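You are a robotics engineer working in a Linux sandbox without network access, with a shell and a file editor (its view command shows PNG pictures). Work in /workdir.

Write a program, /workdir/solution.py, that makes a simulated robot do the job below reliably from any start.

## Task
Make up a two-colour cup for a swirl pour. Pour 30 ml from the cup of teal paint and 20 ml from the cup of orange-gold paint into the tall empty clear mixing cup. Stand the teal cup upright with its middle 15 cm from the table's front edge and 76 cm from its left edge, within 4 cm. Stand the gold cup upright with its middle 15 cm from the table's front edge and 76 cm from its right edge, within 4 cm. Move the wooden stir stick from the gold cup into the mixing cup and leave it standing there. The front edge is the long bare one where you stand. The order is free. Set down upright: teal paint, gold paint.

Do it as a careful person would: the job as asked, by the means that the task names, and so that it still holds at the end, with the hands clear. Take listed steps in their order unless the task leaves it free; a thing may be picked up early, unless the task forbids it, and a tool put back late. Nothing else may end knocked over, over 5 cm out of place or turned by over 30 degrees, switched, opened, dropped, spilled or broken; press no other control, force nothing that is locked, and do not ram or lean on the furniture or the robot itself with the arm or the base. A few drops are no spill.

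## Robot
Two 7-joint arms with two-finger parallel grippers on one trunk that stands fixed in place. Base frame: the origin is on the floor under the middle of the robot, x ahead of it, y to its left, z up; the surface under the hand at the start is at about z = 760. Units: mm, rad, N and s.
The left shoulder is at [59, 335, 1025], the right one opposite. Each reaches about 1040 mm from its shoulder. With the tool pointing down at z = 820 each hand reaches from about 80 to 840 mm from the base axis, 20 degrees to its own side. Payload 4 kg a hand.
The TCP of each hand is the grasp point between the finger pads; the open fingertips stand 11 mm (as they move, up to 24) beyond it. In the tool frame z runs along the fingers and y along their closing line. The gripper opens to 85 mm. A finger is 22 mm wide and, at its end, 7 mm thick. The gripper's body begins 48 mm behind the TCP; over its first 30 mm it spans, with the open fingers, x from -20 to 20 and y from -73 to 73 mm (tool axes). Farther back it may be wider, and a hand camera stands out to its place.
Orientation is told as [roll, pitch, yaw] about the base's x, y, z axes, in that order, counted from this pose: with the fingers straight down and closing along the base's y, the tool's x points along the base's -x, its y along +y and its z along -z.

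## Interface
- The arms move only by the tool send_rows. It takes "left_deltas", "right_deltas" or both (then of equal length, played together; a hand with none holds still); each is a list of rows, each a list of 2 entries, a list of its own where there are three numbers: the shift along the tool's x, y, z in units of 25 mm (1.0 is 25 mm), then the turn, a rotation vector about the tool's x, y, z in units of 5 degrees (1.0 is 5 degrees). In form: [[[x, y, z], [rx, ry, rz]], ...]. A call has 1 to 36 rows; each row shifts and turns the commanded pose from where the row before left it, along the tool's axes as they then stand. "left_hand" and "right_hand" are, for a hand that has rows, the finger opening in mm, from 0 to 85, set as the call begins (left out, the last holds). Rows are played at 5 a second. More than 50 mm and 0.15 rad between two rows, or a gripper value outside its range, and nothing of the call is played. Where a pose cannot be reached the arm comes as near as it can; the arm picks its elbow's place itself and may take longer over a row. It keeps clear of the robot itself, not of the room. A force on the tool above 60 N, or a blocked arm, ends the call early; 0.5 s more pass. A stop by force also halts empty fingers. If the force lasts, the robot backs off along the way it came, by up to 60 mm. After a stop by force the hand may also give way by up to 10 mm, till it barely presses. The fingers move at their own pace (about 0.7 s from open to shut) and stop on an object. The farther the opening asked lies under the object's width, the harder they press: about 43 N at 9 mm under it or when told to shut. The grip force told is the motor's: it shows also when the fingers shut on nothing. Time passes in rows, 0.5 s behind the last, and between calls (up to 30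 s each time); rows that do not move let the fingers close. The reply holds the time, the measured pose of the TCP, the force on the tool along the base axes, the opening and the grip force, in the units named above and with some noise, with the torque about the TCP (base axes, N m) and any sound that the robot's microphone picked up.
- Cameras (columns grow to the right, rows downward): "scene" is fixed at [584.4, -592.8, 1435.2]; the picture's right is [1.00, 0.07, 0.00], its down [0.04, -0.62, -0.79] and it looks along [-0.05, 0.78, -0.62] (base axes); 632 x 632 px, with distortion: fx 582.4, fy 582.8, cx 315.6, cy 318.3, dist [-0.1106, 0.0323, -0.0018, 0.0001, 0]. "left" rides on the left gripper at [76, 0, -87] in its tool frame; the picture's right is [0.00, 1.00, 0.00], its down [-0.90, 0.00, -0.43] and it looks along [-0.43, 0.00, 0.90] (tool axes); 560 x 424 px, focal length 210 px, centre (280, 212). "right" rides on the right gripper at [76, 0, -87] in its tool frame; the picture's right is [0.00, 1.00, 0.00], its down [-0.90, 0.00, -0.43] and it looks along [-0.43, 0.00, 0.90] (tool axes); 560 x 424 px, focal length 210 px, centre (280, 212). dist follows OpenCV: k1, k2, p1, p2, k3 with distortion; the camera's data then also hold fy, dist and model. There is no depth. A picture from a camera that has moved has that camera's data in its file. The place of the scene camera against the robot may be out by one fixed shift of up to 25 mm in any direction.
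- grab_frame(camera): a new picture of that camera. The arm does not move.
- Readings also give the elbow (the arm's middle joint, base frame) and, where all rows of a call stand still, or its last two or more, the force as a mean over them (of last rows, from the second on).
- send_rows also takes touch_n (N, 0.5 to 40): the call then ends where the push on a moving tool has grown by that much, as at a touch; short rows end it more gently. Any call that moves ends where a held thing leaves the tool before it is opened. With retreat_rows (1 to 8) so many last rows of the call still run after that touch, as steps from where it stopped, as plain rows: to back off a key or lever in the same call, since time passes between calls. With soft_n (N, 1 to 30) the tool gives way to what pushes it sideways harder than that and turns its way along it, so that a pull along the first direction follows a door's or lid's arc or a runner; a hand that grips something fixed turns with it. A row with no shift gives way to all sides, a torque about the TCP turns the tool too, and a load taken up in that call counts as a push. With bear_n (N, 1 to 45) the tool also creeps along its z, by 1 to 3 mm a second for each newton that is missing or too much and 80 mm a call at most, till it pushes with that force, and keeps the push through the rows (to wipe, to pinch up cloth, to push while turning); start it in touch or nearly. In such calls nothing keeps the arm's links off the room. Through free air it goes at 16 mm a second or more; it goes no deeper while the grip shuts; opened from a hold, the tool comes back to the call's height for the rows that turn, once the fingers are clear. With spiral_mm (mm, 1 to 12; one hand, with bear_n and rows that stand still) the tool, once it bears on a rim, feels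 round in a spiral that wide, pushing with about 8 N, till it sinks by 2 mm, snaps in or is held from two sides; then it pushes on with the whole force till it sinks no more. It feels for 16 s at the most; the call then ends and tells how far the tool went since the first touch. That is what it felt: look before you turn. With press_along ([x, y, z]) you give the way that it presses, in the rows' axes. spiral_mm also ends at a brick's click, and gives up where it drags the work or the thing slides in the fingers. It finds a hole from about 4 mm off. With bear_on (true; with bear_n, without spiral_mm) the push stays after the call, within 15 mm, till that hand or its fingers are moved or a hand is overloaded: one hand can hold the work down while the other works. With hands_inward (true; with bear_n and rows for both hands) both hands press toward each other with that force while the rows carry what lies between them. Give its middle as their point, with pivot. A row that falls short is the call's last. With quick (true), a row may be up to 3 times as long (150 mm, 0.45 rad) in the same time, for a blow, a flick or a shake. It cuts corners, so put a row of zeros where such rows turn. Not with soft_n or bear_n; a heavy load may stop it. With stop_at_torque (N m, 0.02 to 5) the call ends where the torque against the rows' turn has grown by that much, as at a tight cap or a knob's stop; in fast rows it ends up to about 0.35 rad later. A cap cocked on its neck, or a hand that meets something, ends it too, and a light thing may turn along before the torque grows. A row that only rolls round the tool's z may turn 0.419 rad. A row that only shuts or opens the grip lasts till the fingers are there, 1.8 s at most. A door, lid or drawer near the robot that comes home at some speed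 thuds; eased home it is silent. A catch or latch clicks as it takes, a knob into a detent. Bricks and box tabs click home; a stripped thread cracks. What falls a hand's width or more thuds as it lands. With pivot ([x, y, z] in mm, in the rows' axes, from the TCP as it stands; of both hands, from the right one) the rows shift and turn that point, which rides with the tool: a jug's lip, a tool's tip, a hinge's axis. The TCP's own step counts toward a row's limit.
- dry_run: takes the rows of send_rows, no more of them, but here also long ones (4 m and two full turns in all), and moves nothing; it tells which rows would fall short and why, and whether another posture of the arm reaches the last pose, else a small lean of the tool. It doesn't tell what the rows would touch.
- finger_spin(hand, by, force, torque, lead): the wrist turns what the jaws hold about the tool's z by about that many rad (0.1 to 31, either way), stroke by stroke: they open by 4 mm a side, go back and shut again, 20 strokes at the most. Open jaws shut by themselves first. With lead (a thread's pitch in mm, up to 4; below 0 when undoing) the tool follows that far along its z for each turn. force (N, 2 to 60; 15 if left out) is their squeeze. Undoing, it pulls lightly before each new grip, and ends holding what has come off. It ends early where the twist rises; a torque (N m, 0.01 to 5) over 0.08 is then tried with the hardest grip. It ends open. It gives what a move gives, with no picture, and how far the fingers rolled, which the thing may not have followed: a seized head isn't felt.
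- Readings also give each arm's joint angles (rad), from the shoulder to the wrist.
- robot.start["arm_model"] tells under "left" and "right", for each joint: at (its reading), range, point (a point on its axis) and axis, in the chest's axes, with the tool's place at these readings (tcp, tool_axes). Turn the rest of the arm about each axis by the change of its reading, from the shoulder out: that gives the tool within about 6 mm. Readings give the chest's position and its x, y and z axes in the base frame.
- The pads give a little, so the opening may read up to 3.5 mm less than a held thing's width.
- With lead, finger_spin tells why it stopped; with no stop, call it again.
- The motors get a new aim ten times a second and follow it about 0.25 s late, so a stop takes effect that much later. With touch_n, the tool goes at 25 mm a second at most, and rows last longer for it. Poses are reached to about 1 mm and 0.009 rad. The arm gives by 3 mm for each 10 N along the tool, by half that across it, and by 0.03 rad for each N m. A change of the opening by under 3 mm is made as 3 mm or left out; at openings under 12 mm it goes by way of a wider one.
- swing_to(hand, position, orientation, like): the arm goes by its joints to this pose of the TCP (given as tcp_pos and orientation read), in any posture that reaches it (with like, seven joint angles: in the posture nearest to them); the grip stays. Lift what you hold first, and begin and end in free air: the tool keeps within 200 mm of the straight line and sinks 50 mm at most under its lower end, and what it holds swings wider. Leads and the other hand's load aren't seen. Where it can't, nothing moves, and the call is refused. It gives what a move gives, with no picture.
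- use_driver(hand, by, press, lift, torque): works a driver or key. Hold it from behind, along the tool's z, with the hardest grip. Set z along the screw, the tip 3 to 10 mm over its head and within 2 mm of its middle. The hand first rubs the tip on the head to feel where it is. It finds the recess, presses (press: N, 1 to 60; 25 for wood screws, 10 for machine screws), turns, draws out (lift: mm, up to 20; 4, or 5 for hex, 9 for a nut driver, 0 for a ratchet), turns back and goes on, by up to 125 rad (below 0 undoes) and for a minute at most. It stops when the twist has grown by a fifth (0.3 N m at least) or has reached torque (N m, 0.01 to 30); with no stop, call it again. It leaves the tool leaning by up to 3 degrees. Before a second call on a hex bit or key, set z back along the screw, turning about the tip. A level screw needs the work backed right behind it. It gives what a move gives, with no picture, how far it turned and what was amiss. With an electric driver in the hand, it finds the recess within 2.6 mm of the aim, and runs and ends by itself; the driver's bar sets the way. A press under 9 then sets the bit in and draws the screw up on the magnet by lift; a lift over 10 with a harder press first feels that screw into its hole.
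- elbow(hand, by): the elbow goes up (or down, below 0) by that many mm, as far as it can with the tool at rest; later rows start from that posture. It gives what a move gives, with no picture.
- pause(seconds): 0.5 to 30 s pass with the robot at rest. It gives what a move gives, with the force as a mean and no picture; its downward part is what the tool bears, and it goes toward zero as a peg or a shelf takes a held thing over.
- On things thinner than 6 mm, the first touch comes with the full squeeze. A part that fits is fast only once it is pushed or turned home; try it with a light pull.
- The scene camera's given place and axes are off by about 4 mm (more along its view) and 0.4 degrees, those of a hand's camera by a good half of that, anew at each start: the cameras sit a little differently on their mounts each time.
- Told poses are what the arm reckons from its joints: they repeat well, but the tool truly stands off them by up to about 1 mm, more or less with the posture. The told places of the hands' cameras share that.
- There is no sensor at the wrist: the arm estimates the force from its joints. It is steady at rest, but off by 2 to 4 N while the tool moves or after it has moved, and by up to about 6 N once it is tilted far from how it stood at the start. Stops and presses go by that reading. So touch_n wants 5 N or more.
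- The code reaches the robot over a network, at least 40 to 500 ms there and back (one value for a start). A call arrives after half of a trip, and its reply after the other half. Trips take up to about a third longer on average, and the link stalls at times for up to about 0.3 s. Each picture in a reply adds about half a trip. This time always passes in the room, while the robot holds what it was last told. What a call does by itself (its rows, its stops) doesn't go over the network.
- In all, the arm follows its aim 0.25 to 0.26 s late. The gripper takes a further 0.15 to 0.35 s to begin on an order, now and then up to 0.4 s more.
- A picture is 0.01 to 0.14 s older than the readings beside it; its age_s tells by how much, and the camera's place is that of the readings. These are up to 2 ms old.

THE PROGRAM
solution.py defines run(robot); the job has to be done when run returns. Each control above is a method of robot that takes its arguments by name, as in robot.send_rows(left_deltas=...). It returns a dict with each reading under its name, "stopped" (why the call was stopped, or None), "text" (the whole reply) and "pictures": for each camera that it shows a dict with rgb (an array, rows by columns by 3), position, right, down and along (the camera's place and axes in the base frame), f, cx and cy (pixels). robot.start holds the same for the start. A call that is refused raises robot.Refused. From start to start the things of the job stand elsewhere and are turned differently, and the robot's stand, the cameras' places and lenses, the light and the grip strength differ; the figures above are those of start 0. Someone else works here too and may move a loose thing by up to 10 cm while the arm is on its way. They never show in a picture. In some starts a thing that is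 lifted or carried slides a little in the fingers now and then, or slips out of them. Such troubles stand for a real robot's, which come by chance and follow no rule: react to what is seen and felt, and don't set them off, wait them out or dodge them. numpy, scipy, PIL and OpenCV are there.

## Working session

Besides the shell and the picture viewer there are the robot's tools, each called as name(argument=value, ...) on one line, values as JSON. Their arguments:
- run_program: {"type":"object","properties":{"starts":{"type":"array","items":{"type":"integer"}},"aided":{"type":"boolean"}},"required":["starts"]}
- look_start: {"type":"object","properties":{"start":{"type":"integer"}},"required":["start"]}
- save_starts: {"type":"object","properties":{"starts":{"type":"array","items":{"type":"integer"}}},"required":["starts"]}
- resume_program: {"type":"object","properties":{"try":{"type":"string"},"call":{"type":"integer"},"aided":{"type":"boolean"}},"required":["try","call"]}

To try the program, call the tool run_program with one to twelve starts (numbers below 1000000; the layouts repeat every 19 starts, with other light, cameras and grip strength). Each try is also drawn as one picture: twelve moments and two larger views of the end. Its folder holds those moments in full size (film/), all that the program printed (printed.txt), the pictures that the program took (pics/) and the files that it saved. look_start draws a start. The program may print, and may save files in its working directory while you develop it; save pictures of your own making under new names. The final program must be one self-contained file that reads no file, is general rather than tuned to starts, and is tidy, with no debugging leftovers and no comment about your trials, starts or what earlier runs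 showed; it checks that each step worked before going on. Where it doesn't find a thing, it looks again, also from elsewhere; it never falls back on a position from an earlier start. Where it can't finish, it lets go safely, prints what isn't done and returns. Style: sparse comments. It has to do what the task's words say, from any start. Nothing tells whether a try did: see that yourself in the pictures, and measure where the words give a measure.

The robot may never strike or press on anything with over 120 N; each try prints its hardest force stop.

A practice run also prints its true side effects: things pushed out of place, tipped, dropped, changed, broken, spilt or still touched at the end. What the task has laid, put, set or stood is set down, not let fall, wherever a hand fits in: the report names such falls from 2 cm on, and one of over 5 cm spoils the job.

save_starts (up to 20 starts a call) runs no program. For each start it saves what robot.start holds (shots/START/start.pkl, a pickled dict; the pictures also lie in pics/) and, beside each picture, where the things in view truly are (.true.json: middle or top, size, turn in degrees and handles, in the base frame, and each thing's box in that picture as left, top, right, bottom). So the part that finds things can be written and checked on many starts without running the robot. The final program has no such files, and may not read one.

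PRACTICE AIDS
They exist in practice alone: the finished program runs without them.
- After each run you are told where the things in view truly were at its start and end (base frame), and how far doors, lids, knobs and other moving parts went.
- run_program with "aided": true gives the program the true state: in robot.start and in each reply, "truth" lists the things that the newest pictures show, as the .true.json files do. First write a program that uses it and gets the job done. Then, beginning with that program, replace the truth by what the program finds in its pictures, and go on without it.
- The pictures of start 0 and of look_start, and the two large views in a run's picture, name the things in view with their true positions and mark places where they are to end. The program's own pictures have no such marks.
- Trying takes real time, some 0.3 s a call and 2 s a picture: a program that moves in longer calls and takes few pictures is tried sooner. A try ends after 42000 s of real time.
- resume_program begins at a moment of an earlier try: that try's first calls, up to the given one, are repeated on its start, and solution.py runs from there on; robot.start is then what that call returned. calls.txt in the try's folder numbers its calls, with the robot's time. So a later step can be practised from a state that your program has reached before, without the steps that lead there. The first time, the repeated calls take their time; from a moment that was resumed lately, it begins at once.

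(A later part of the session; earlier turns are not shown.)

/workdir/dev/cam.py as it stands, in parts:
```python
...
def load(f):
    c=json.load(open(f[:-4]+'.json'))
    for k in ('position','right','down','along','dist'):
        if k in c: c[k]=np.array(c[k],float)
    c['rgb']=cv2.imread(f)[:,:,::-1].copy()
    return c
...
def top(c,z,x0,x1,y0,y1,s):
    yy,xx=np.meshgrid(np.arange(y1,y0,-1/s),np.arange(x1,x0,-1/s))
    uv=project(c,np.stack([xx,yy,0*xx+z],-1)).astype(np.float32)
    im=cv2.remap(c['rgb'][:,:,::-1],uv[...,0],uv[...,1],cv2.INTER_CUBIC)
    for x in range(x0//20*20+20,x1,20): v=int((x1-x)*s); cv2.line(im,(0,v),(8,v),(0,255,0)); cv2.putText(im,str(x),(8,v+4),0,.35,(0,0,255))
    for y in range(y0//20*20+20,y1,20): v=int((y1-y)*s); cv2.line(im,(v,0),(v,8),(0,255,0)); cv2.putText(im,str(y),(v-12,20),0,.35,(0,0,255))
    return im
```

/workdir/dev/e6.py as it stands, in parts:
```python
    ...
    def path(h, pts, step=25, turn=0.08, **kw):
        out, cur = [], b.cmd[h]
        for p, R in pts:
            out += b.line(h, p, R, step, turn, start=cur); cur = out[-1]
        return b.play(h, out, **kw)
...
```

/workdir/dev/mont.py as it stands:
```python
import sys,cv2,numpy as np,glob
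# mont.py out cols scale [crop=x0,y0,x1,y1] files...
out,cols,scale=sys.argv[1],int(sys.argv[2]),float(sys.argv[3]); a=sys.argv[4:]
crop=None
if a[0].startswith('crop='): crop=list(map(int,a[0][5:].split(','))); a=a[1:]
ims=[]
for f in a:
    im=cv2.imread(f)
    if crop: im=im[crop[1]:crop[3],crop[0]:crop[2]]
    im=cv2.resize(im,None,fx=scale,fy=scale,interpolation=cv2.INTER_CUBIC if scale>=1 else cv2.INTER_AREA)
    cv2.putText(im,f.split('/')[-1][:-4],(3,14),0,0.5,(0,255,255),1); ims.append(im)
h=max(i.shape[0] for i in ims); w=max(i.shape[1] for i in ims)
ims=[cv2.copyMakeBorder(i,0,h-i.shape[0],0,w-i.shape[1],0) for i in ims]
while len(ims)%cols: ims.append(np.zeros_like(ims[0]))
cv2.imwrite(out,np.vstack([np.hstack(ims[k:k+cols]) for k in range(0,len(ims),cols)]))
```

View /workdir/runs/007_start3/film.png

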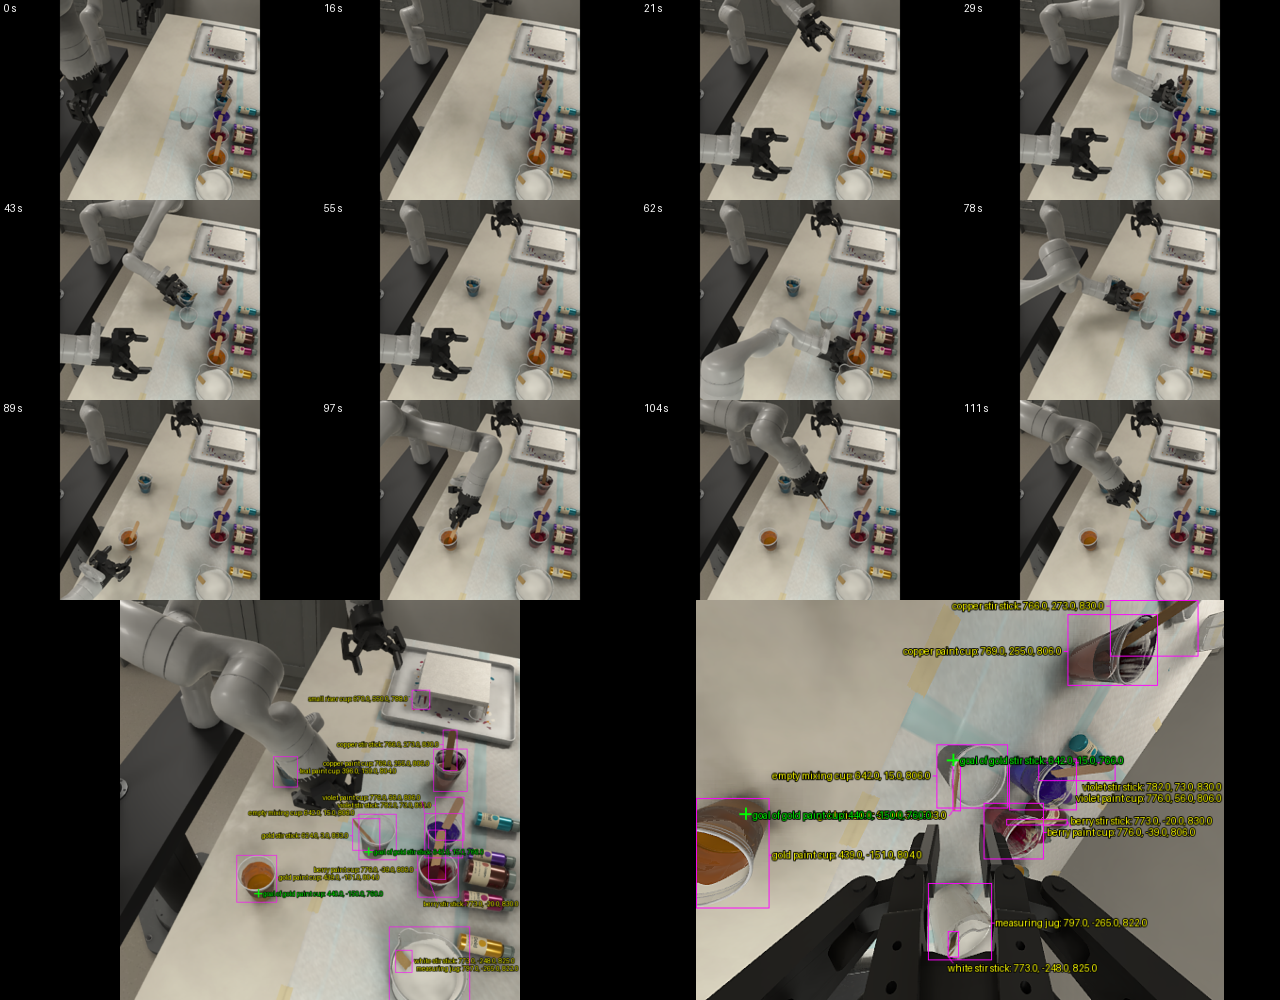

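```bash
cd /workdir && ls runs/007_start3/pics | grep png | tr '\n' ' '; P=runs/007_start3/pics; python3 dev/mont.py dev/a.png 3 0.8 $P/009_left.png $P/013_left.png $P/015_left.png $P/023_left.png $P/026_left.png $P/028_left.png $P/054_right.png $P/057_right.png $P/059_right.png
```

```text
000_left.png 000_right.png 000_scene.png 003_left.png 006_right.png 009_left.png 010_right.png 011_scene.png 013_left.png 015_left.png 019_left.png 021_left.png 023_left.png 026_left.png 028_left.png 031_left.png 033_left.png 038_left.png 040_left.png 044_right.png 046_right.png 050_right.png 052_right.png 054_right.png 057_right.png 059_right.png 062_right.png 065_right.png 070_right.png 072_right.png 073_left.png 074_scene.png 076_right.png 080_right.png 082_right.png 085_right.png 086_left.png 091_right.png 092_left.png 
```

View /workdir/dev/a.png

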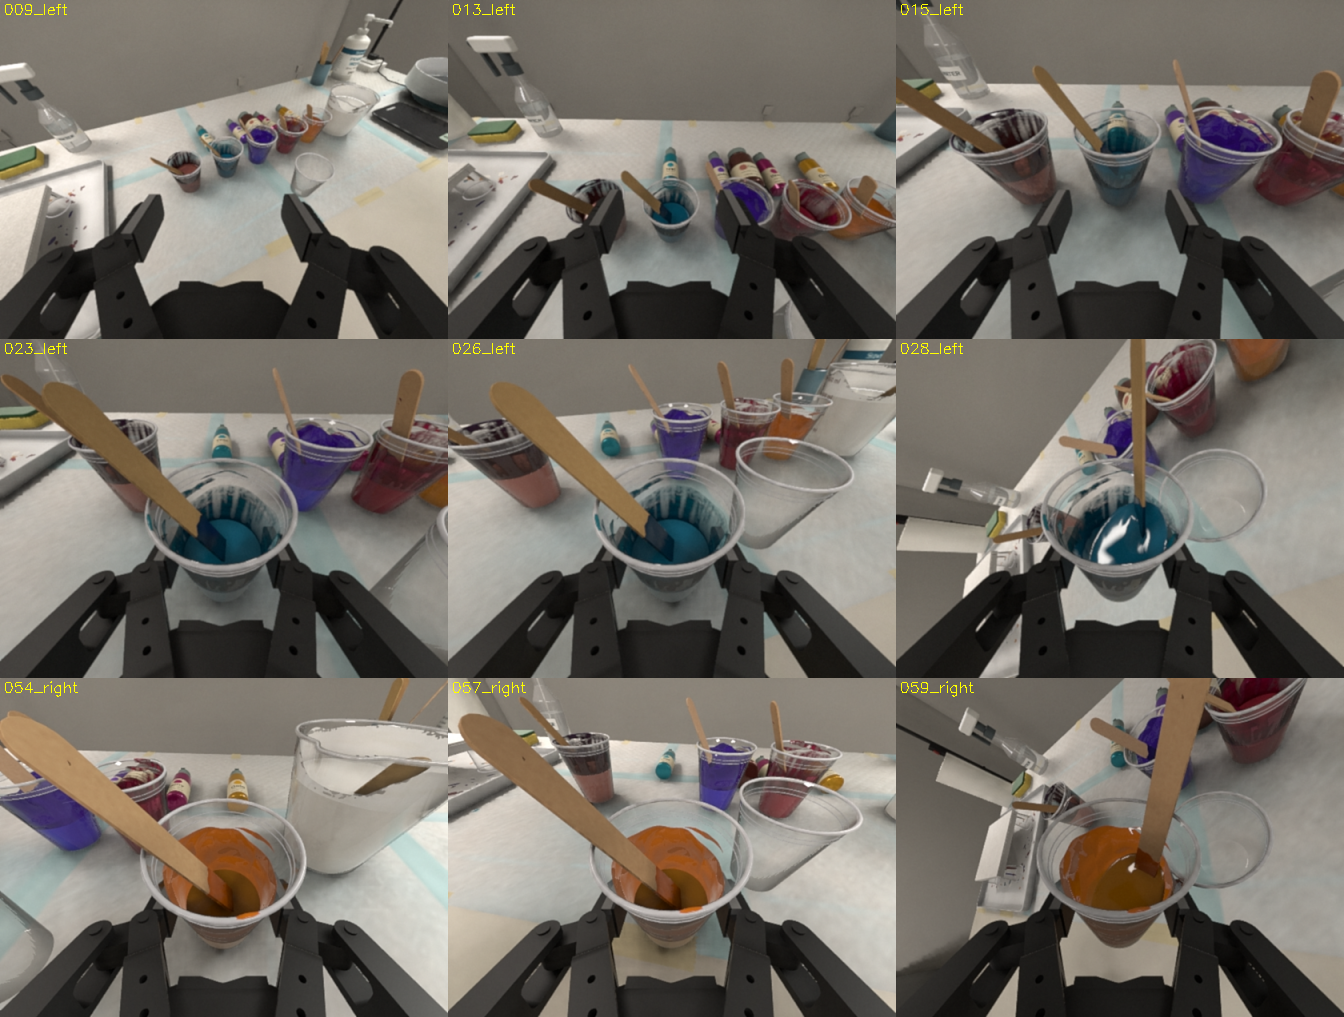

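```bash
cd /workdir && ls runs/006_start1/pics | grep png | tr '\n' ' '; python3 dev/mont.py dev/a.png 3 0.8 $(for s in 1 2 4; do ls runs/006_start$s/pics/*right.png | tail -1; done); python3 - <<'E'
import pickle,numpy as np
s=pickle.load(open('shots/0/start.pkl','rb'))
m=s['arm_model']['right']
print(m.keys() if hasattr(m,'keys') else type(m))
print(m)
E
```

```text
000_left.png 000_right.png 000_scene.png 003_left.png 004_right.png 009_left.png 010_right.png 011_scene.png 013_right.png 016_right.png 019_right.png 024_right.png 028_right.png 030_right.png 037_right.png dict_keys(['at', 'range', 'point', 'axis', 'slides', 'tcp', 'tool_axes'])
{'at': [0.55693, 0.07697, -0.01309, 1.31947, 0.00105, 1.74533, 2.57122], 'range': [[-3.05433, 3.05433], [-2.19911, 2.19911], [-3.05433, 3.05433], [0.03491, 2.53073], [-3.05433, 3.05433], [-2.04204, 2.04204], [-3.05433, 3.05433]], 'point': [[60.0, -330.0, -128.4], [62.8, -334.6, 0.0], [79.9, -331.4, 209.8], [90.2, -317.5, 419.5], [259.6, -201.4, 455.7], [347.4, -145.0, 474.1], [347.3, -144.8, 306.6]], 'axis': [[0.0, 0.0, 1.0], [-0.5286, 0.8489, 0.0], [-0.0653, -0.0406, -0.997], [-0.5396, 0.8419, 0.001], [-0.8292, -0.5313, -0.1735], [-0.5395, 0.842, -0.0001], [0.0, 0.0001, 1.0]], 'slides': [False, False, False, False, False, False, False], 'tcp': [347.3, -144.9, 164.6], 'tool_axes': [[-1.0, 0.0005, 0.0], [0.0005, 1.0, -0.0001], [0.0, -0.0001, -1.0]]}
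```

View /workdir/dev/a.png

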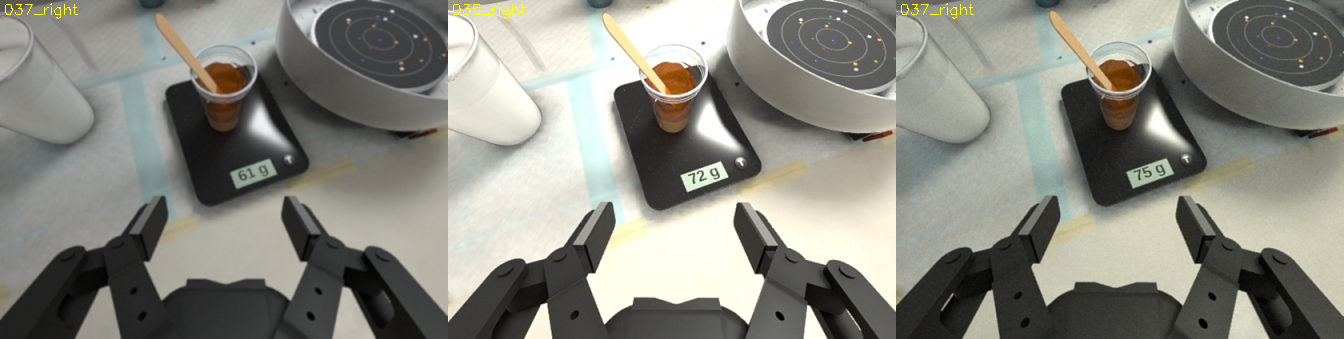

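```bash
cd /workdir && grep -h '^\[' runs/006_start*/printed.txt | cut -c1-120
cat > dev/core.py <<'E'
import numpy as np
import cv2
from scipy import ndimage, optimize
from scipy.spatial.transform import Rotation as Rot

rad = np.radians
UP = np.array([0.0, 0.0, 1.0])
TOOL_DOWN = np.diag([-1.0, 1.0, -1.0])
SIDE = {'left': 1, 'right': -1}
ELBOW_UP = [0.3, 0.3, 0.2, 2.2, 0.0, -0.4, 0.0]

TABLE_Z, MAT_Z, RIM_Z, RIM_R = 760.0, 762.0, 850.0, 36.5
DIP, GRIP_DEPTH, GRIP_BACK = 20.0, 48.0, 7.0
POUR_SIDE = -60.0


class Trouble(Exception):
    pass


def unit(v):
    return np.asarray(v, float) / np.linalg.norm(v)


def level(azimuth):
    return np.array([np.cos(rad(azimuth)), np.sin(rad(azimuth)), 0.0])


def at(xy, z):
    return np.array([xy[0], xy[1], z], float)


def turn(axis, degrees):
    return Rot.from_rotvec(unit(axis) * rad(degrees)).as_matrix()


def aim(heading, dip=DIP):
    """Tool axes with the fingers along a heading, dipped below level, the camera on top."""
    z = level(heading) * np.cos(rad(dip)) - UP * np.sin(rad(dip))
    y = level(heading - 90)
    return np.column_stack([np.cross(y, z), y, z])


def between(poses, step, angle):
    """The poses after the first, filled in so that no step is longer than asked."""
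    out = []
    for (p0, R0), (p1, R1) in zip(poses, poses[1:]):
        w = Rot.from_matrix(R1 @ R0.T).as_rotvec()
        n = max(1, int(np.ceil(max(np.linalg.norm(p1 - p0) / step, np.linalg.norm(w) / rad(angle)) - 1e-6)))
        s = np.arange(1, n + 1)[:, None] / n
        out += zip(p0 + s * (p1 - p0), Rot.from_rotvec(s * w).as_matrix() @ R0)
    return out


class Arm:
    def __init__(self, robot, name):
        self.robot, self.name, self.side = robot, name, SIDE[name]
        self.reply = robot.start
        self.goal = self.pose()

    def read(self, key):
        return self.reply[f'{self.name}_{key}']

    def pose(self):
        return (np.array(self.read('tcp_pos'), float),
                Rot.from_euler('xyz', self.read('orientation')).as_matrix() @ TOOL_DOWN)

    def rows(self, poses):
        rows = [[(R0.T @ (p1 - p0) / 25).tolist(), (Rot.from_matrix(R0.T @ R1).as_rotvec() / rad(5)).tolist()]
                for (p0, R0), (p1, R1) in zip([self.goal] + poses, poses)]
        return {f'{self.name}_deltas': rows}

    def reaches(self, poses):
        return 'every row is in reach' in self.robot.dry_run(**self.rows(list(poses)))['text']

    def play(self, poses, width=None):
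        grip = {} if width is None else {f'{self.name}_hand': float(width)}
        for i in range(0, len(poses), 36):
            part = poses[i:i + 36]
            self.reply = self.robot.send_rows(**self.rows(part), **grip)
            self.goal = part[-1]
            if self.reply['stopped'] or np.linalg.norm(self.pose()[0] - self.goal[0]) > 8:
                self.goal = self.pose()
                raise Trouble(f"the {self.name} hand did not get where it was sent: {self.reply['stopped']}")

    def go(self, *poses, step=35.0, angle=7.0, width=None):
        self.play(between([self.goal, *poses], step, angle), width)

    def grip(self, width):
        self.play([self.goal] * 2, width)

    def swing(self, p, R, like=ELBOW_UP):
        angles = Rot.from_matrix(R @ TOOL_DOWN).as_euler('xyz')
        self.reply = self.robot.swing_to(hand=self.name, position=list(map(float, p)),
                                         orientation=angles.tolist(), like=list(like))
        self.goal = self.pose()


def hold_pose(xy, heading, rim_z):
    R = aim(heading)
    return at(xy, rim_z - GRIP_DEPTH) - R[:, 2] * GRIP_BACK, R


def pour_pose(mix, heading, tilt, rim_in_tool):
    """The lip rises over the mixing cup's middle as the cup tilts, then sinks as the fingers allow."""
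    u, R = level(heading + POUR_SIDE), aim(heading)
    lip_in_tool = rim_in_tool + R.T @ u * RIM_R
    lip = at(mix, RIM_Z + np.interp(tilt, [0, 20, 40, 50, 60, 70, 80, 90], [8, 30, 50, 50, 39, 30, 22, 16]))
    lip += u * np.interp(tilt, [0, 50], [-66, 0])
    R = turn(np.cross(UP, u), tilt) @ R
    return lip - R @ lip_in_tool, R
E
cat > dev/e7.py <<'E'

def run(robot):
    L, A = Arm(robot, 'left'), Arm(robot, 'right')
    T = {t['name']: t for t in robot.start['truth']}
    tab = np.array(T['bare table front']['top'])
    rng = np.random.default_rng(int(robot.start['pictures']['scene']['rgb'].sum()))
    old = {}
    def look(cam, tag, held='gold'):
        r = robot.grab_frame(camera=cam)
        for x in r.get('truth', []):
            v = x.get('centre')
            if v and x['name'] in old and np.abs(np.subtract(old[x['name']], v)).max() > 2.5 and not x['name'].startswith(held) and 'riser' not in x['name']:
                print('MOVED', tag, x['name'], old[x['name']], v)
            old[x['name']] = v; T[x['name']] = x
    def inhand():
        p, R = A.pose()
        return np.round(R.T @ (np.array(T['gold paint cup']['centre']) - p)).tolist(), T['gold paint cup']['tilt'], A.read('width')
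    def lean(hd):
        d = np.array(T['gold stir stick']['centre']) - T['gold paint cup']['centre']
        return np.round(A.pose()[1].T @ d).tolist(), T['gold stir stick']['tilt']
    old.update({k: v.get('centre') for k, v in T.items()})
    A.swing([560, -260, 1010], aim(25, 25))
    L.swing([560, 330, 1010], aim(-45, 25))
    look('right', 'survey', '-'); look('left', 'survey', '-')
    back = lambda pose, d, up=0: (pose[0] - pose[1][:, 2] * d + UP * up, pose[1])
    G = lambda: hold_pose(T['gold paint cup']['centre'], 4, RIM_Z)
    A.go(back(G(), 70, 110), width=70); A.go(back(G(), 70), step=25)
    look('right', 'pre', '-')
    A.go(back(G(), 70), step=20); A.go(G(), step=12); A.grip(57.5)
    cup = np.array(T['gold paint cup']['centre'])
    A.go(hold_pose(cup, 4, 858), hold_pose(cup - level(4) * 100, 4, 858), step=15)
    look('right', 'out')
    mix = np.array(T['empty mixing cup']['centre'])
    L.go((at(mix + [-30, 200, 0], 930), aim(-85, 20)))
    rim = aim(0).T @ (UP * GRIP_DEPTH) + [0, 0, GRIP_BACK]
    hd = 70
    sc = tab + [265, -488, 0]
    via = [hold_pose(tab + [130, -300, 0], 25, 875), hold_pose(tab + [160, -488, 0], 0, 882), hold_pose(sc, 0, 882)]
    def weigh():
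        A.go(*via, step=28, angle=6)
        on = hold_pose(sc, 0, 868.5)
        A.go(on, step=5); A.grip(80)
        A.go(back(on, 60, 10), (on[0] + [-140, 0, 50], aim(0, 42)), step=30)
        look('right', 'scale')
        on = hold_pose(T['gold paint cup']['centre'], 0, 868)
        A.go(back(on, 60, 10), step=30); A.go(on, step=15); A.grip(57.5)
        A.go(via[2], via[1], via[0], pour_pose(mix, hd, 0, rim), step=28, angle=6)
        look('right', 'ready')
    weigh()
    t = float(rng.choice([68, 70, 72, 74])); hold = int(rng.choice([0, 1]))
    P = lambda ts: [pour_pose(mix, hd, x, rim) for x in ts]
    for k in range(3):
        A.play(P(np.arange(4, 49, 4)))
        if k == 0: look('right', 'half')
        up = list(np.linspace(48, t, 11)[1:]); down = list(np.linspace(t, 48, 7)[1:])
        if hold:
            A.play(P(up + [t] * 20))
            look('right', 'pour'); look('left', 'pour')
            info = inhand(), lean(hd)
            A.play(P([t] * 10 + down))
        else:
            A.play(P(up + [t] * 20 + down))
            look('right', 'pour'); info = inhand(), lean(hd)
        A.play(P(np.arange(44, -1, -4)))
        look('right', 'back'); look('left', 'back')
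        print('POUR', k, t, hold, info, inhand(), A.reply['clock'])
        weigh()
        t += float(rng.choice([1, 2, 3]))
    A.go(hold_pose(tab + [23, -150, 0], 80, 858), step=25); A.go(hold_pose(tab + [23, -150, 0], 80, 848.5), step=4); A.grip(85)
    A.go(back(A.goal, 70), step=20)
    look('right', 'end')
E
cat dev/core.py dev/e7.py > solution.py; python3 -c "import solution"
```

```text
[ -95.13817496 -358.54115249   18.805859  ]
[ -94.03817496 -357.24115249   17.205859  ]
[ -95.63817496 -358.04115249   17.905859  ]
```

run_program(starts=[5,7,8,9,10,11,12,13], aided=true)

```text
start 5: the program crashed; ended at 37 s after 14 calls; force stops 0; side effects: cup gold is still touched; picture: runs/008_start5/film.png
truly, at the start (base frame, mm): teal paint cup middle [721.0, 104.0, 806.0], turned -90.0 degrees; empty mixing cup middle [557.0, -46.0, 806.0], turned 179.0 degrees; bare table front top [367.0, -50.0, 760.0], turned -90.0 degrees; gold paint cup middle [733.0, -180.0, 806.0], turned -90.0 degrees; gold stir stick middle [731.0, -161.0, 831.0], turned -173.0 degrees; small riser cup middle [620.0, 670.0, 788.0], turned -90.0 degrees; small riser cup middle [620.0, 500.0, 788.0], turned -90.0 degrees; blank canvas middle [705.0, 585.0, 819.0], turned -90.0 degrees; drip tray middle [705.0, 585.0, 773.0], turned -90.0 degrees; small riser cup middle [790.0, 670.0, 788.0], turned -90.0 degrees
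truly, at the end (base frame, mm): teal paint cup middle [721.0, 104.0, 806.0], turned -90.0 degrees; empty mixing cup middle [557.0, -46.0, 806.0], turned 179.0 degrees; bare table front top [367.0, -50.0, 760.0], turned -90.0 degrees; gold paint cup middle [564.0, -272.0, 822.0], turned -80.0 degrees; gold stir stick middle [560.0, -254.0, 847.0], turned -165.0 degrees; cup pour top [557.0, -46.0, 766.0], turned 179.0 degrees; white stir stick middle [723.0, -298.0, 825.0], turned -103.0 degrees; measuring jug middle [747.0, -315.0, 822.0], turned 133.0 degrees; teal stir stick middle [723.0, 124.0, 831.0], turned 176.0 degrees; copper stir stick middle [716.0, 224.0, 831.0], turned -169.0 degrees; copper paint cup middle [719.0, 205.0, 806.0], turned -90.0 degrees; berry paint cup middle [726.0, -89.0, 806.0], turned -90.0 degrees; violet stir stick middle [733.0, 24.0, 831.0], turned 161.0 degrees; berry stir stick middle [723.0, -70.0, 830.0], turned -170.0 degrees; violet paint cup middle [726.0, 6.0, 806.0], turned -90.0 degrees; kitchen scale middle [625.0, -550.0, 771.0], turned -90.0 degrees
truly, parts that move: gold bottle lid turns from 0 (shut) to 150 (open) degrees: 0 at the start, 0 to 0 on the way, 0 at the end
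Traceback (most recent call last):
  File "solution.py", line 160, in run
    weigh()
    ~~~~~^^
  File "solution.py", line 151, in weigh
    A.go(*via, step=28, angle=6)
    ~~~~^^^^^^^^^^^^^^^^^^^^^^^^
  File "solution.py", line 87, in go
    self.play(between([self.goal, *poses], step, angle), width)
    ~~~~~~~~~^^^^^^^^^^^^^^^^^^^^^^^^^^^^^^^^^^^^^^^^^^^^^^^^^^
  File "solution.py", line 84, in play
    raise Trouble(f"the {self.name} hand did not get where it was sent: {self.reply['stopped']}")
<run_path>.Trouble: the right hand did not get where it was sent: None

start 7: the program crashed; ended at 38 s after 14 calls; force stops 0; side effects: cup gold is still touched; picture: runs/008_start7/film.png
truly, at the start (base frame, mm): teal paint cup middle [721.0, 104.0, 806.0], turned -90.0 degrees; empty mixing cup middle [599.0, -31.0, 806.0], turned 90.0 degrees; bare table front top [367.0, -50.0, 760.0], turned -90.0 degrees; gold paint cup middle [733.0, -180.0, 806.0], turned -90.0 degrees; gold stir stick middle [731.0, -161.0, 831.0], turned -173.0 degrees; cup pour top [599.0, -31.0, 766.0], turned 90.0 degrees; white stir stick middle [723.0, -298.0, 825.0], turned -103.0 degrees; berry stir stick middle [723.0, -69.0, 831.0], turned -171.0 degrees
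truly, at the end (base frame, mm): teal paint cup middle [721.0, 104.0, 806.0], turned -90.0 degrees; empty mixing cup middle [599.0, -31.0, 806.0], turned 90.0 degrees; bare table front top [367.0, -50.0, 760.0], turned -90.0 degrees; gold paint cup middle [565.0, -272.0, 823.0], turned -79.0 degrees; gold stir stick middle [560.0, -254.0, 848.0], turned -163.0 degrees; cup pour top [599.0, -31.0, 766.0], turned 90.0 degrees; white stir stick middle [723.0, -298.0, 825.0], turned -103.0 degrees; measuring jug middle [747.0, -315.0, 822.0], turned 133.0 degrees; copper stir stick middle [716.0, 224.0, 831.0], turned -169.0 degrees; teal stir stick middle [723.0, 124.0, 831.0], turned 176.0 degrees; copper paint cup middle [719.0, 205.0, 806.0], turned -90.0 degrees; violet stir stick middle [733.0, 24.0, 831.0], turned 161.0 degrees; berry paint cup middle [726.0, -89.0, 806.0], turned -90.0 degrees; violet paint cup middle [726.0, 6.0, 806.0], turned -90.0 degrees; berry stir stick middle [723.0, -70.0, 830.0], turned -171.0 degrees; kitchen scale middle [625.0, -550.0, 771.0], turned -90.0 degrees
truly, parts that move: gold bottle lid turns from 0 (shut) to 150 (open) degrees: 0 at the start, 0 to 0 on the way, 0 at the end
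Traceback (most recent call last):
  File "solution.py", line 160, in run
    weigh()
    ~~~~~^^
  File "solution.py", line 151, in weigh
    A.go(*via, step=28, angle=6)
    ~~~~^^^^^^^^^^^^^^^^^^^^^^^^
  File "solution.py", line 87, in go
    self.play(between([self.goal, *poses], step, angle), width)
    ~~~~~~~~~^^^^^^^^^^^^^^^^^^^^^^^^^^^^^^^^^^^^^^^^^^^^^^^^^^
  File "solution.py", line 84, in play
    raise Trouble(f"the {self.name} hand did not get where it was sent: {self.reply['stopped']}")
<run_path>.Trouble: the right hand did not get where it was sent: None

start 8: the program ran to its end; ended at 154 s after 77 calls; force stops 0; side effects: none; picture: runs/008_start8/film.png
truly, at the start (base frame, mm): teal paint cup middle [771.0, 154.0, 806.0], turned -90.0 degrees; empty mixing cup middle [614.0, 17.0, 806.0], turned 97.0 degrees; bare table front top [417.0, 0.0, 760.0], turned -90.0 degrees; gold paint cup middle [784.0, -130.0, 806.0], turned -90.0 degrees; gold stir stick middle [781.0, -111.0, 831.0], turned -173.0 degrees; cup pour top [614.0, 17.0, 766.0], turned 97.0 degrees; teal stir stick middle [773.0, 174.0, 831.0], turned 176.0 degrees; copper stir stick middle [766.0, 274.0, 831.0], turned -169.0 degrees; white stir stick middle [773.0, -248.0, 825.0], turned -103.0 degrees
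truly, at the end (base frame, mm): teal paint cup middle [771.0, 154.0, 806.0], turned -90.0 degrees; empty mixing cup middle [614.0, 17.0, 806.0], turned 97.0 degrees; bare table front top [417.0, 0.0, 760.0], turned -90.0 degrees; gold paint cup middle [442.0, -150.0, 804.0], turned -15.0 degrees; gold stir stick middle [693.0, 30.0, 812.0], turned -82.0 degrees; cup pour top [614.0, 17.0, 766.0], turned 97.0 degrees; copper stir stick middle [766.0, 274.0, 831.0], turned -169.0 degrees; teal stir stick middle [773.0, 174.0, 831.0], turned 176.0 degrees; copper paint cup middle [769.0, 255.0, 806.0], turned -90.0 degrees; violet stir stick middle [783.0, 74.0, 831.0], turned 161.0 degrees; violet paint cup middle [776.0, 56.0, 806.0], turned -90.0 degrees; berry stir stick middle [773.0, -20.0, 830.0], turned -170.0 degrees; berry paint cup middle [776.0, -39.0, 806.0], turned -90.0 degrees; white stir stick middle [773.0, -248.0, 825.0], turned -103.0 degrees; teal paint bottle middle [904.0, 160.0, 778.0], turned -88.0 degrees; measuring jug middle [797.0, -265.0, 822.0], turned 133.0 degrees
truly, parts that move: kitchen scale tare button slides from 0 (shut) to 2 (open) mm: -0 at the start, -0 to -0 on the way, -0 at the end; gold bottle lid turns from 0 (shut) to 150 (open) degrees: 0 at the start, 0 to 0 on the way, 0 at the end; spinner plate turns from 0 (shut) to 360 (open) degrees: -0 at the start, -0 to -0 on the way, -0 at the end; spinner switch turns from -12 (shut) to 12 (open) degrees: -12 at the start, -12 to -12 on the way, -12 at the end
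POUR 0 72.0 0 (([3.0, -1.0, 5.0], 48, 60.0), ([37.0, 25.0, 3.0], 56)) ([3.0, 0.0, 6.0], 1, 60.0) 59.3
POUR 1 74.0 0 (([3.0, -1.0, 6.0], 48, 60.0), ([37.0, 24.0, 2.0], 56)) ([4.0, -0.0, 5.0], 0, 60.0) 93.3
POUR 2 76.0 0 (([3.0, -0.0, 6.0], 48, 60.0), ([69.0, 136.0, 57.0], 131)) ([4.0, -0.0, 5.0], 0, 60.0) 127.6

start 9: the program ran to its end; ended at 165 s after 83 calls; force stops 0; side effects: none; picture: runs/008_start9/film.png
truly, at the start (base frame, mm): teal paint cup middle [771.0, 154.0, 806.0], turned -90.0 degrees; empty mixing cup middle [624.0, -18.0, 806.0], turned 49.0 degrees; bare table front top [417.0, 0.0, 760.0], turned -90.0 degrees; gold paint cup middle [784.0, -130.0, 806.0], turned -90.0 degrees; gold stir stick middle [781.0, -111.0, 831.0], turned -173.0 degrees; cup pour top [624.0, -18.0, 766.0], turned 49.0 degrees
truly, at the end (base frame, mm): teal paint cup middle [771.0, 154.0, 806.0], turned -90.0 degrees; empty mixing cup middle [624.0, -18.0, 806.0], turned 49.0 degrees; bare table front top [417.0, 0.0, 760.0], turned -90.0 degrees; gold paint cup middle [440.0, -150.0, 804.0], turned -17.0 degrees; gold stir stick middle [431.0, -167.0, 829.0], turned -37.0 degrees; cup pour top [624.0, -18.0, 766.0], turned 49.0 degrees; teal stir stick middle [773.0, 174.0, 831.0], turned 176.0 degrees; copper stir stick middle [766.0, 275.0, 831.0], turned -169.0 degrees; copper paint cup middle [769.0, 255.0, 806.0], turned -90.0 degrees; violet stir stick middle [783.0, 75.0, 831.0], turned 161.0 degrees; violet paint cup middle [776.0, 56.0, 806.0], turned -90.0 degrees; berry stir stick middle [773.0, -20.0, 830.0], turned -170.0 degrees; berry paint cup middle [776.0, -38.0, 806.0], turned -90.0 degrees; teal paint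 bottle middle [904.0, 161.0, 778.0], turned -88.0 degrees; white stir stick middle [774.0, -247.0, 825.0], turned -103.0 degrees; violet paint bottle middle [892.0, 57.0, 778.0], turned -86.0 degrees
truly, parts that move: kitchen scale tare button slides from 0 (shut) to 2 (open) mm: -0 at the start, -0 to -0 on the way, -0 at the end; gold bottle lid turns from 0 (shut) to 150 (open) degrees: 0 at the start, 0 to 0 on the way, 0 at the end; spinner plate turns from 0 (shut) to 360 (open) degrees: -0 at the start, -0 to -0 on the way, -0 at the end; spinner switch turns from -12 (shut) to 12 (open) degrees: -12 at the start, -12 to -12 on the way, -12 at the end
POUR 0 68.0 1 (([4.0, 0.0, 5.0], 67, 60.0), ([40.0, 22.0, 4.0], 78)) ([6.0, 0.0, 7.0], 1, 59.5) 66.9
POUR 1 71.0 1 (([5.0, 1.0, 6.0], 71, 59.5), ([46.0, 23.0, 3.0], 80)) ([6.0, 0.0, 6.0], 4, 59.5) 102.5
POUR 2 72.0 1 (([5.0, 0.0, 5.0], 75, 59.5), ([46.0, 23.0, 9.0], 84)) ([5.0, 0.0, 6.0], 6, 59.5) 138.6

start 10: the program crashed; ended at 37 s after 14 calls; force stops 0; side effects: cup gold is still touched; picture: runs/008_start10/film.png
truly, at the start (base frame, mm): teal paint cup middle [721.0, 104.0, 806.0], turned -90.0 degrees; empty mixing cup middle [577.0, -47.0, 806.0], turned 86.0 degrees; bare table front top [367.0, -50.0, 760.0], turned -90.0 degrees; gold paint cup middle [733.0, -180.0, 806.0], turned -90.0 degrees; gold stir stick middle [731.0, -161.0, 831.0], turned -173.0 degrees; cup pour top [577.0, -47.0, 766.0], turned 86.0 degrees; small riser cup middle [620.0, 670.0, 788.0], turned -90.0 degrees; small riser cup middle [620.0, 500.0, 788.0], turned -90.0 degrees; blank canvas middle [705.0, 585.0, 819.0], turned -90.0 degrees; drip tray middle [705.0, 585.0, 773.0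], turned -90.0 degrees; white stir stick middle [723.0, -298.0, 825.0], turned -103.0 degrees; berry stir stick middle [723.0, -69.0, 831.0], turned -171.0 degrees; measuring jug middle [747.0, -315.0, 822.0], turned 133.0 degrees; berry paint cup middle [726.0, -89.0, 806.0], turned -90.0 degrees
truly, at the end (base frame, mm): teal paint cup middle [721.0, 104.0, 806.0], turned -90.0 degrees; empty mixing cup middle [577.0, -47.0, 806.0], turned 86.0 degrees; bare table front top [367.0, -50.0, 760.0], turned -90.0 degrees; gold paint cup middle [564.0, -272.0, 822.0], turned -79.0 degrees; gold stir stick middle [558.0, -255.0, 847.0], turned -164.0 degrees; cup pour top [577.0, -47.0, 766.0], turned 86.0 degrees; white stir stick middle [723.0, -298.0, 825.0], turned -103.0 degrees; measuring jug middle [747.0, -315.0, 822.0], turned 133.0 degrees; teal stir stick middle [723.0, 124.0, 831.0], turned 176.0 degrees; copper stir stick middle [716.0, 224.0, 831.0], turned -169.0 degrees; copper paint cup middle [719.0, 205.0, 806.0], turned -90.0 degrees; violet stir stick middle [733.0, 24.0, 831.0], turned 161.0 degrees; berry paint cup middle [726.0, -89.0, 806.0], turned -90.0 degrees; berry stir stick middle [723.0, -70.0, 830.0], turned -170.0 degrees; violet paint cup middle [726.0, 6.0, 806.0], turned -90.0 degrees; kitchen scale middle [625.0, -550.0, 771.0], turned -90.0 degrees
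truly, parts that move: gold bottle lid turns from 0 (shut) to 150 (open) degrees: 0 at the start, 0 to 0 on the way, 0 at the end
Traceback (most recent call last):
  File "solution.py", line 160, in run
    weigh()
    ~~~~~^^
  File "solution.py", line 151, in weigh
    A.go(*via, step=28, angle=6)
    ~~~~^^^^^^^^^^^^^^^^^^^^^^^^
  File "solution.py", line 87, in go
    self.play(between([self.goal, *poses], step, angle), width)
    ~~~~~~~~~^^^^^^^^^^^^^^^^^^^^^^^^^^^^^^^^^^^^^^^^^^^^^^^^^^
  File "solution.py", line 84, in play
    raise Trouble(f"the {self.name} hand did not get where it was sent: {self.reply['stopped']}")
<run_path>.Trouble: the right hand did not get where it was sent: None

start 11: the program ran to its end; ended at 159 s after 77 calls; force stops 0; side effects: none; picture: runs/008_start11/film.png
truly, at the start (base frame, mm): teal paint cup middle [771.0, 154.0, 806.0], turned -90.0 degrees; empty mixing cup middle [613.0, -18.0, 806.0], turned -96.0 degrees; bare table front top [417.0, 0.0, 760.0], turned -90.0 degrees; gold paint cup middle [784.0, -130.0, 806.0], turned -90.0 degrees; gold stir stick middle [781.0, -111.0, 831.0], turned -173.0 degrees; cup pour top [613.0, -18.0, 766.0], turned -96.0 degrees
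truly, at the end (base frame, mm): teal paint cup middle [771.0, 154.0, 806.0], turned -90.0 degrees; empty mixing cup middle [613.0, -18.0, 806.0], turned -96.0 degrees; bare table front top [417.0, 0.0, 760.0], turned -90.0 degrees; gold paint cup middle [440.0, -149.0, 804.0], turned -18.0 degrees; gold stir stick middle [422.0, -155.0, 828.0], turned -70.0 degrees; cup pour top [613.0, -18.0, 766.0], turned -96.0 degrees; teal stir stick middle [773.0, 174.0, 831.0], turned 176.0 degrees; copper stir stick middle [766.0, 274.0, 831.0], turned -169.0 degrees; copper paint cup middle [769.0, 255.0, 806.0], turned -90.0 degrees; violet stir stick middle [783.0, 74.0, 831.0], turned 161.0 degrees; violet paint cup middle [776.0, 56.0, 806.0], turned -90.0 degrees; berry stir stick middle [773.0, -20.0, 830.0], turned -171.0 degrees; berry paint cup middle [776.0, -39.0, 806.0], turned -90.0 degrees; white stir stick middle [773.0, -248.0, 825.0], turned -103.0 degrees; teal paint bottle middle [904.0, 160.0, 778.0], turned -88.0 degrees; violet paint bottle middle [892.0, 57.0, 778.0], turned -86.0 degrees
truly, parts that move: kitchen scale tare button slides from 0 (shut) to 2 (open) mm: -0 at the start, -0 to -0 on the way, -0 at the end; gold bottle lid turns from 0 (shut) to 150 (open) degrees: 0 at the start, 0 to 0 on the way, 0 at the end; spinner plate turns from 0 (shut) to 360 (open) degrees: -0 at the start, -0 to -0 on the way, -0 at the end; spinner switch turns from -12 (shut) to 12 (open) degrees: -12 at the start, -12 to -12 on the way, -12 at the end
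POUR 0 68.0 0 (([6.0, -2.0, 5.0], 50, 60.0), ([36.0, 26.0, 3.0], 59)) ([6.0, -1.0, 6.0], 3, 60.0) 61.4
POUR 1 71.0 0 (([4.0, -1.0, 7.0], 48, 60.0), ([34.0, 28.0, -5.0], 58)) ([5.0, -1.0, 7.0], 1, 60.0) 95.9
POUR 2 74.0 0 (([4.0, -1.0, 7.0], 49, 60.0), ([35.0, 28.0, -4.0], 57)) ([5.0, -1.0, 7.0], 1, 60.0) 131.0

start 12: the program ran to its end; ended at 160 s after 83 calls; force stops 0; side effects: none; picture: runs/008_start12/film.png
truly, at the start (base frame, mm): teal paint cup middle [771.0, 154.0, 806.0], turned -90.0 degrees; empty mixing cup middle [650.0, -17.0, 806.0], turned -121.0 degrees; bare table front top [417.0, 0.0, 760.0], turned -90.0 degrees; gold paint cup middle [784.0, -130.0, 806.0], turned -90.0 degrees; gold stir stick middle [781.0, -111.0, 831.0], turned -173.0 degrees; cup pour top [650.0, -17.0, 766.0], turned -121.0 degrees
truly, at the end (base frame, mm): teal paint cup middle [771.0, 154.0, 806.0], turned -90.0 degrees; empty mixing cup middle [650.0, -17.0, 806.0], turned -121.0 degrees; bare table front top [417.0, 0.0, 760.0], turned -90.0 degrees; gold paint cup middle [440.0, -149.0, 804.0], turned -15.0 degrees; gold stir stick middle [421.0, -145.0, 829.0], turned -94.0 degrees; cup pour top [650.0, -17.0, 766.0], turned -121.0 degrees; teal stir stick middle [773.0, 174.0, 831.0], turned 176.0 degrees; copper stir stick middle [766.0, 275.0, 831.0], turned -169.0 degrees; copper paint cup middle [769.0, 255.0, 806.0], turned -90.0 degrees; violet stir stick middle [783.0, 75.0, 831.0], turned 161.0 degrees; violet paint cup middle [776.0, 56.0, 806.0], turned -90.0 degrees; berry stir stick middle [773.0, -20.0, 830.0], turned -171.0 degrees; berry paint cup middle [776.0, -38.0, 806.0], turned -90.0 degrees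; teal paint bottle middle [904.0, 161.0, 778.0], turned -88.0 degrees; violet paint bottle middle [892.0, 57.0, 778.0], turned -86.0 degrees; copper paint jar middle [892.0, 8.0, 787.0], turned -88.0 degrees
truly, parts that move: kitchen scale tare button slides from 0 (shut) to 2 (open) mm: -0 at the start, -0 to -0 on the way, -0 at the end; gold bottle lid turns from 0 (shut) to 150 (open) degrees: 0 at the start, 0 to 0 on the way, 0 at the end; spinner switch turns from -12 (shut) to 12 (open) degrees: -12 at the start, -12 to -12 on the way, -12 at the end
POUR 0 68.0 1 (([5.0, -0.0, 6.0], 68, 60.0), ([43.0, 25.0, 3.0], 78)) ([5.0, -0.0, 6.0], 1, 60.0) 61.6
POUR 1 70.0 1 (([4.0, -0.0, 5.0], 70, 59.7), ([46.0, 23.0, 3.0], 79)) ([4.0, 0.0, 6.0], 0, 59.7) 98.8
POUR 2 73.0 1 (([3.0, 0.0, 7.0], 73, 59.7), ([46.0, 24.0, 2.0], 81)) ([4.0, -0.0, 6.0], 0, 59.7) 134.5

start 13: the program crashed; ended at 83 s after 38 calls; force stops 0; side effects: cup gold is still touched; picture: runs/008_start13/film.png
truly, at the start (base frame, mm): teal paint cup middle [771.0, 204.0, 806.0], turned -90.0 degrees; empty mixing cup middle [635.0, 32.0, 806.0], turned 160.0 degrees; bare table front top [418.0, 50.0, 760.0], turned -90.0 degrees; gold paint cup middle [784.0, -80.0, 806.0], turned -90.0 degrees; gold stir stick middle [781.0, -61.0, 831.0], turned -173.0 degrees; cup pour top [635.0, 32.0, 766.0], turned 160.0 degrees
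truly, at the end (base frame, mm): teal paint cup middle [771.0, 204.0, 806.0], turned -90.0 degrees; empty mixing cup middle [635.0, 32.0, 806.0], turned 160.0 degrees; bare table front top [418.0, 50.0, 760.0], turned -90.0 degrees; gold paint cup middle [684.0, -439.0, 824.0], turned -95.0 degrees; gold stir stick middle [696.0, -425.0, 849.0], turned -39.0 degrees; cup pour top [635.0, 32.0, 766.0], turned 160.0 degrees; kitchen scale middle [675.0, -450.0, 771.0], turned -90.0 degrees; teal stir stick middle [773.0, 224.0, 831.0], turned 176.0 degrees; copper stir stick middle [766.0, 324.0, 831.0], turned -169.0 degrees; copper paint cup middle [769.0, 305.0, 806.0], turned -90.0 degrees; violet stir stick middle [783.0, 124.0, 831.0], turned 161.0 degrees; violet paint cup middle [776.0, 106.0, 806.0], turned -90.0 degrees; measuring jug middle [797.0, -215.0, 822.0], turned 133.0 degrees; white stir stick middle [774.0, -198.0, 825.0], turned -103.0 degrees; spinner plate middle [715.0, -710.0, 819.0], turned to -0.0 degrees (shut 0.0, open 360.0); paint spinner middle [715.0, -710.0, 815.0], turned -90.0 degrees
truly, parts that move: kitchen scale tare button slides from 0 (shut) to 2 (open) mm: -0 at the start, -0 to -0 on the way, -0 at the end; gold bottle lid turns from 0 (shut) to 150 (open) degrees: 0 at the start, 0 to 0 on the way, 0 at the end; spinner plate turns from 0 (shut) to 360 (open) degrees: -0 at the start, -0 to -0 on the way, -0 at the end; spinner switch turns from -12 (shut) to 12 (open) degrees: -12 at the start, -12 to -12 on the way, -12 at the end
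POUR 0 68.0 0 (([5.0, -0.0, 5.0], 48, 59.5), ([37.0, 21.0, 6.0], 59)) ([6.0, -0.0, 5.0], 1, 59.5) 66.7
Traceback (most recent call last):
  File "solution.py", line 178, in run
    weigh()
    ~~~~~^^
  File "solution.py", line 157, in weigh
    A.go(back(on, 60, 10), step=30); A.go(on, step=15); A.grip(57.5)
                                                        ~~~~~~^^^^^^
  File "solution.py", line 90, in grip
    self.play([self.goal] * 2, width)
    ~~~~~~~~~^^^^^^^^^^^^^^^^^^^^^^^^
  File "solution.py", line 84, in play
    raise Trouble(f"the {self.name} hand did not get where it was sent: {self.reply['stopped']}")
<run_path>.Trouble: the right hand did not get where it was sent: stopped in row 2 (right hand): the held thing left the tool; the commanded pose is now the measured one
```

```bash
cd /workdir; ls runs/008_start9/pics | grep png | tr '\n' ' '; cat > dev/scales.py <<'E'
import sys,glob,numpy as np,cv2
sys.path.insert(0,'dev')
from cam import *
import re
rows=[]
for d in sys.argv[1:]:
    ims=[]
    for f in sorted(glob.glob(d+'/pics/*right.png')):
        c=load(f)
        if c['position'][1]<-400 and c['along'][2]<-0.88 and not f.endswith('000_right.png'):
            m=c['rgb'].astype(int)
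            x0=c['position'][0]; y0=c['position'][1]
            im=top(c,781,int(y0*0+x0+60),int(x0+150),int(y0-70),int(y0+50),1.6)
            ims.append(im)
    if ims:
        while len(ims)<7: ims.append(np.zeros_like(ims[0]))
        r=np.hstack([cv2.resize(i,(192,144)) for i in ims[:7]]); cv2.putText(r,d.split('_')[-1],(1200,70),0,.7,(0,255,255),2); rows.append(r)
cv2.imwrite('dev/a.png',np.vstack(rows))
E
python3 dev/scales.py runs/008_start{8,9,11,12,13}
```

```text
000_left.png 000_right.png 000_scene.png 005_right.png 006_left.png 009_right.png 015_right.png 023_right.png 030_right.png 032_right.png 035_right.png 036_left.png 040_right.png 041_left.png 047_right.png 054_right.png 058_right.png 059_left.png 063_right.png 064_left.png 070_right.png 077_right.png 081_right.png 082_left.png 086_right.png 087_left.png 093_right.png 099_right.png 104_right.png 
```

View /workdir/dev/a.png

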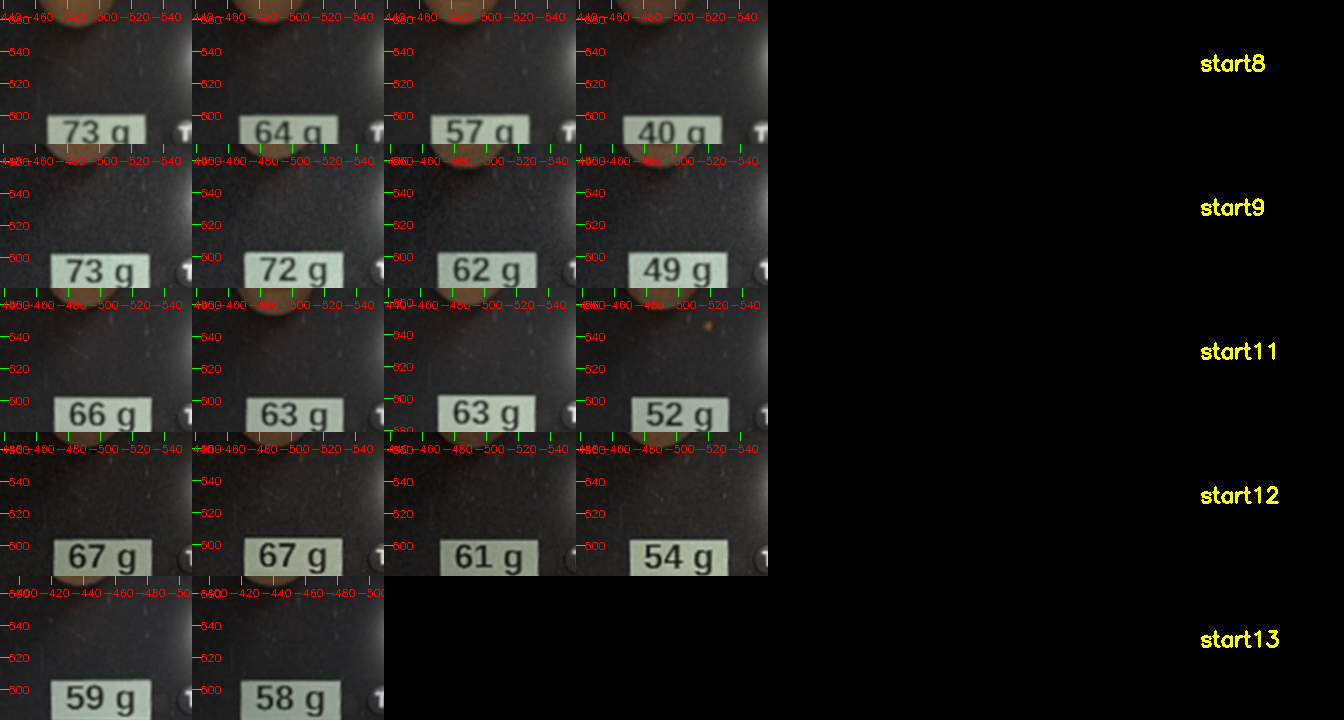

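```bash
cd /workdir && tail -5 runs/008_start13/calls.txt | cut -c1-300; ls runs/008_start13/film runs/008_start13; P=runs/008_start9/pics; python3 dev/mont.py dev/a.png 4 1.1 crop=130,40,430,380 $P/030_right.png $P/035_right.png $P/036_left.png $P/040_right.png $P/058_right.png $P/059_left.png $P/063_right.png $P/064_left.png $P/081_right.png $P/082_left.png $P/086_right.png $P/087_left.png
```

```text
34 77.7 s send_rows
35 77.7 s grab_frame
36 79.1 s send_rows
37 80.7 s send_rows
38 83.1 s send_rows
runs/008_start13:
calls.txt
film
film.png
pics
printed.txt
solution.py

runs/008_start13/film:
00_0s.png
01_9s.png
02_21s.png
03_27s.png
04_33s.png
05_38s.png
06_52s.png
07_63s.png
08_72s.png
09_78s.png
10_83s.png
11_83s.png
```

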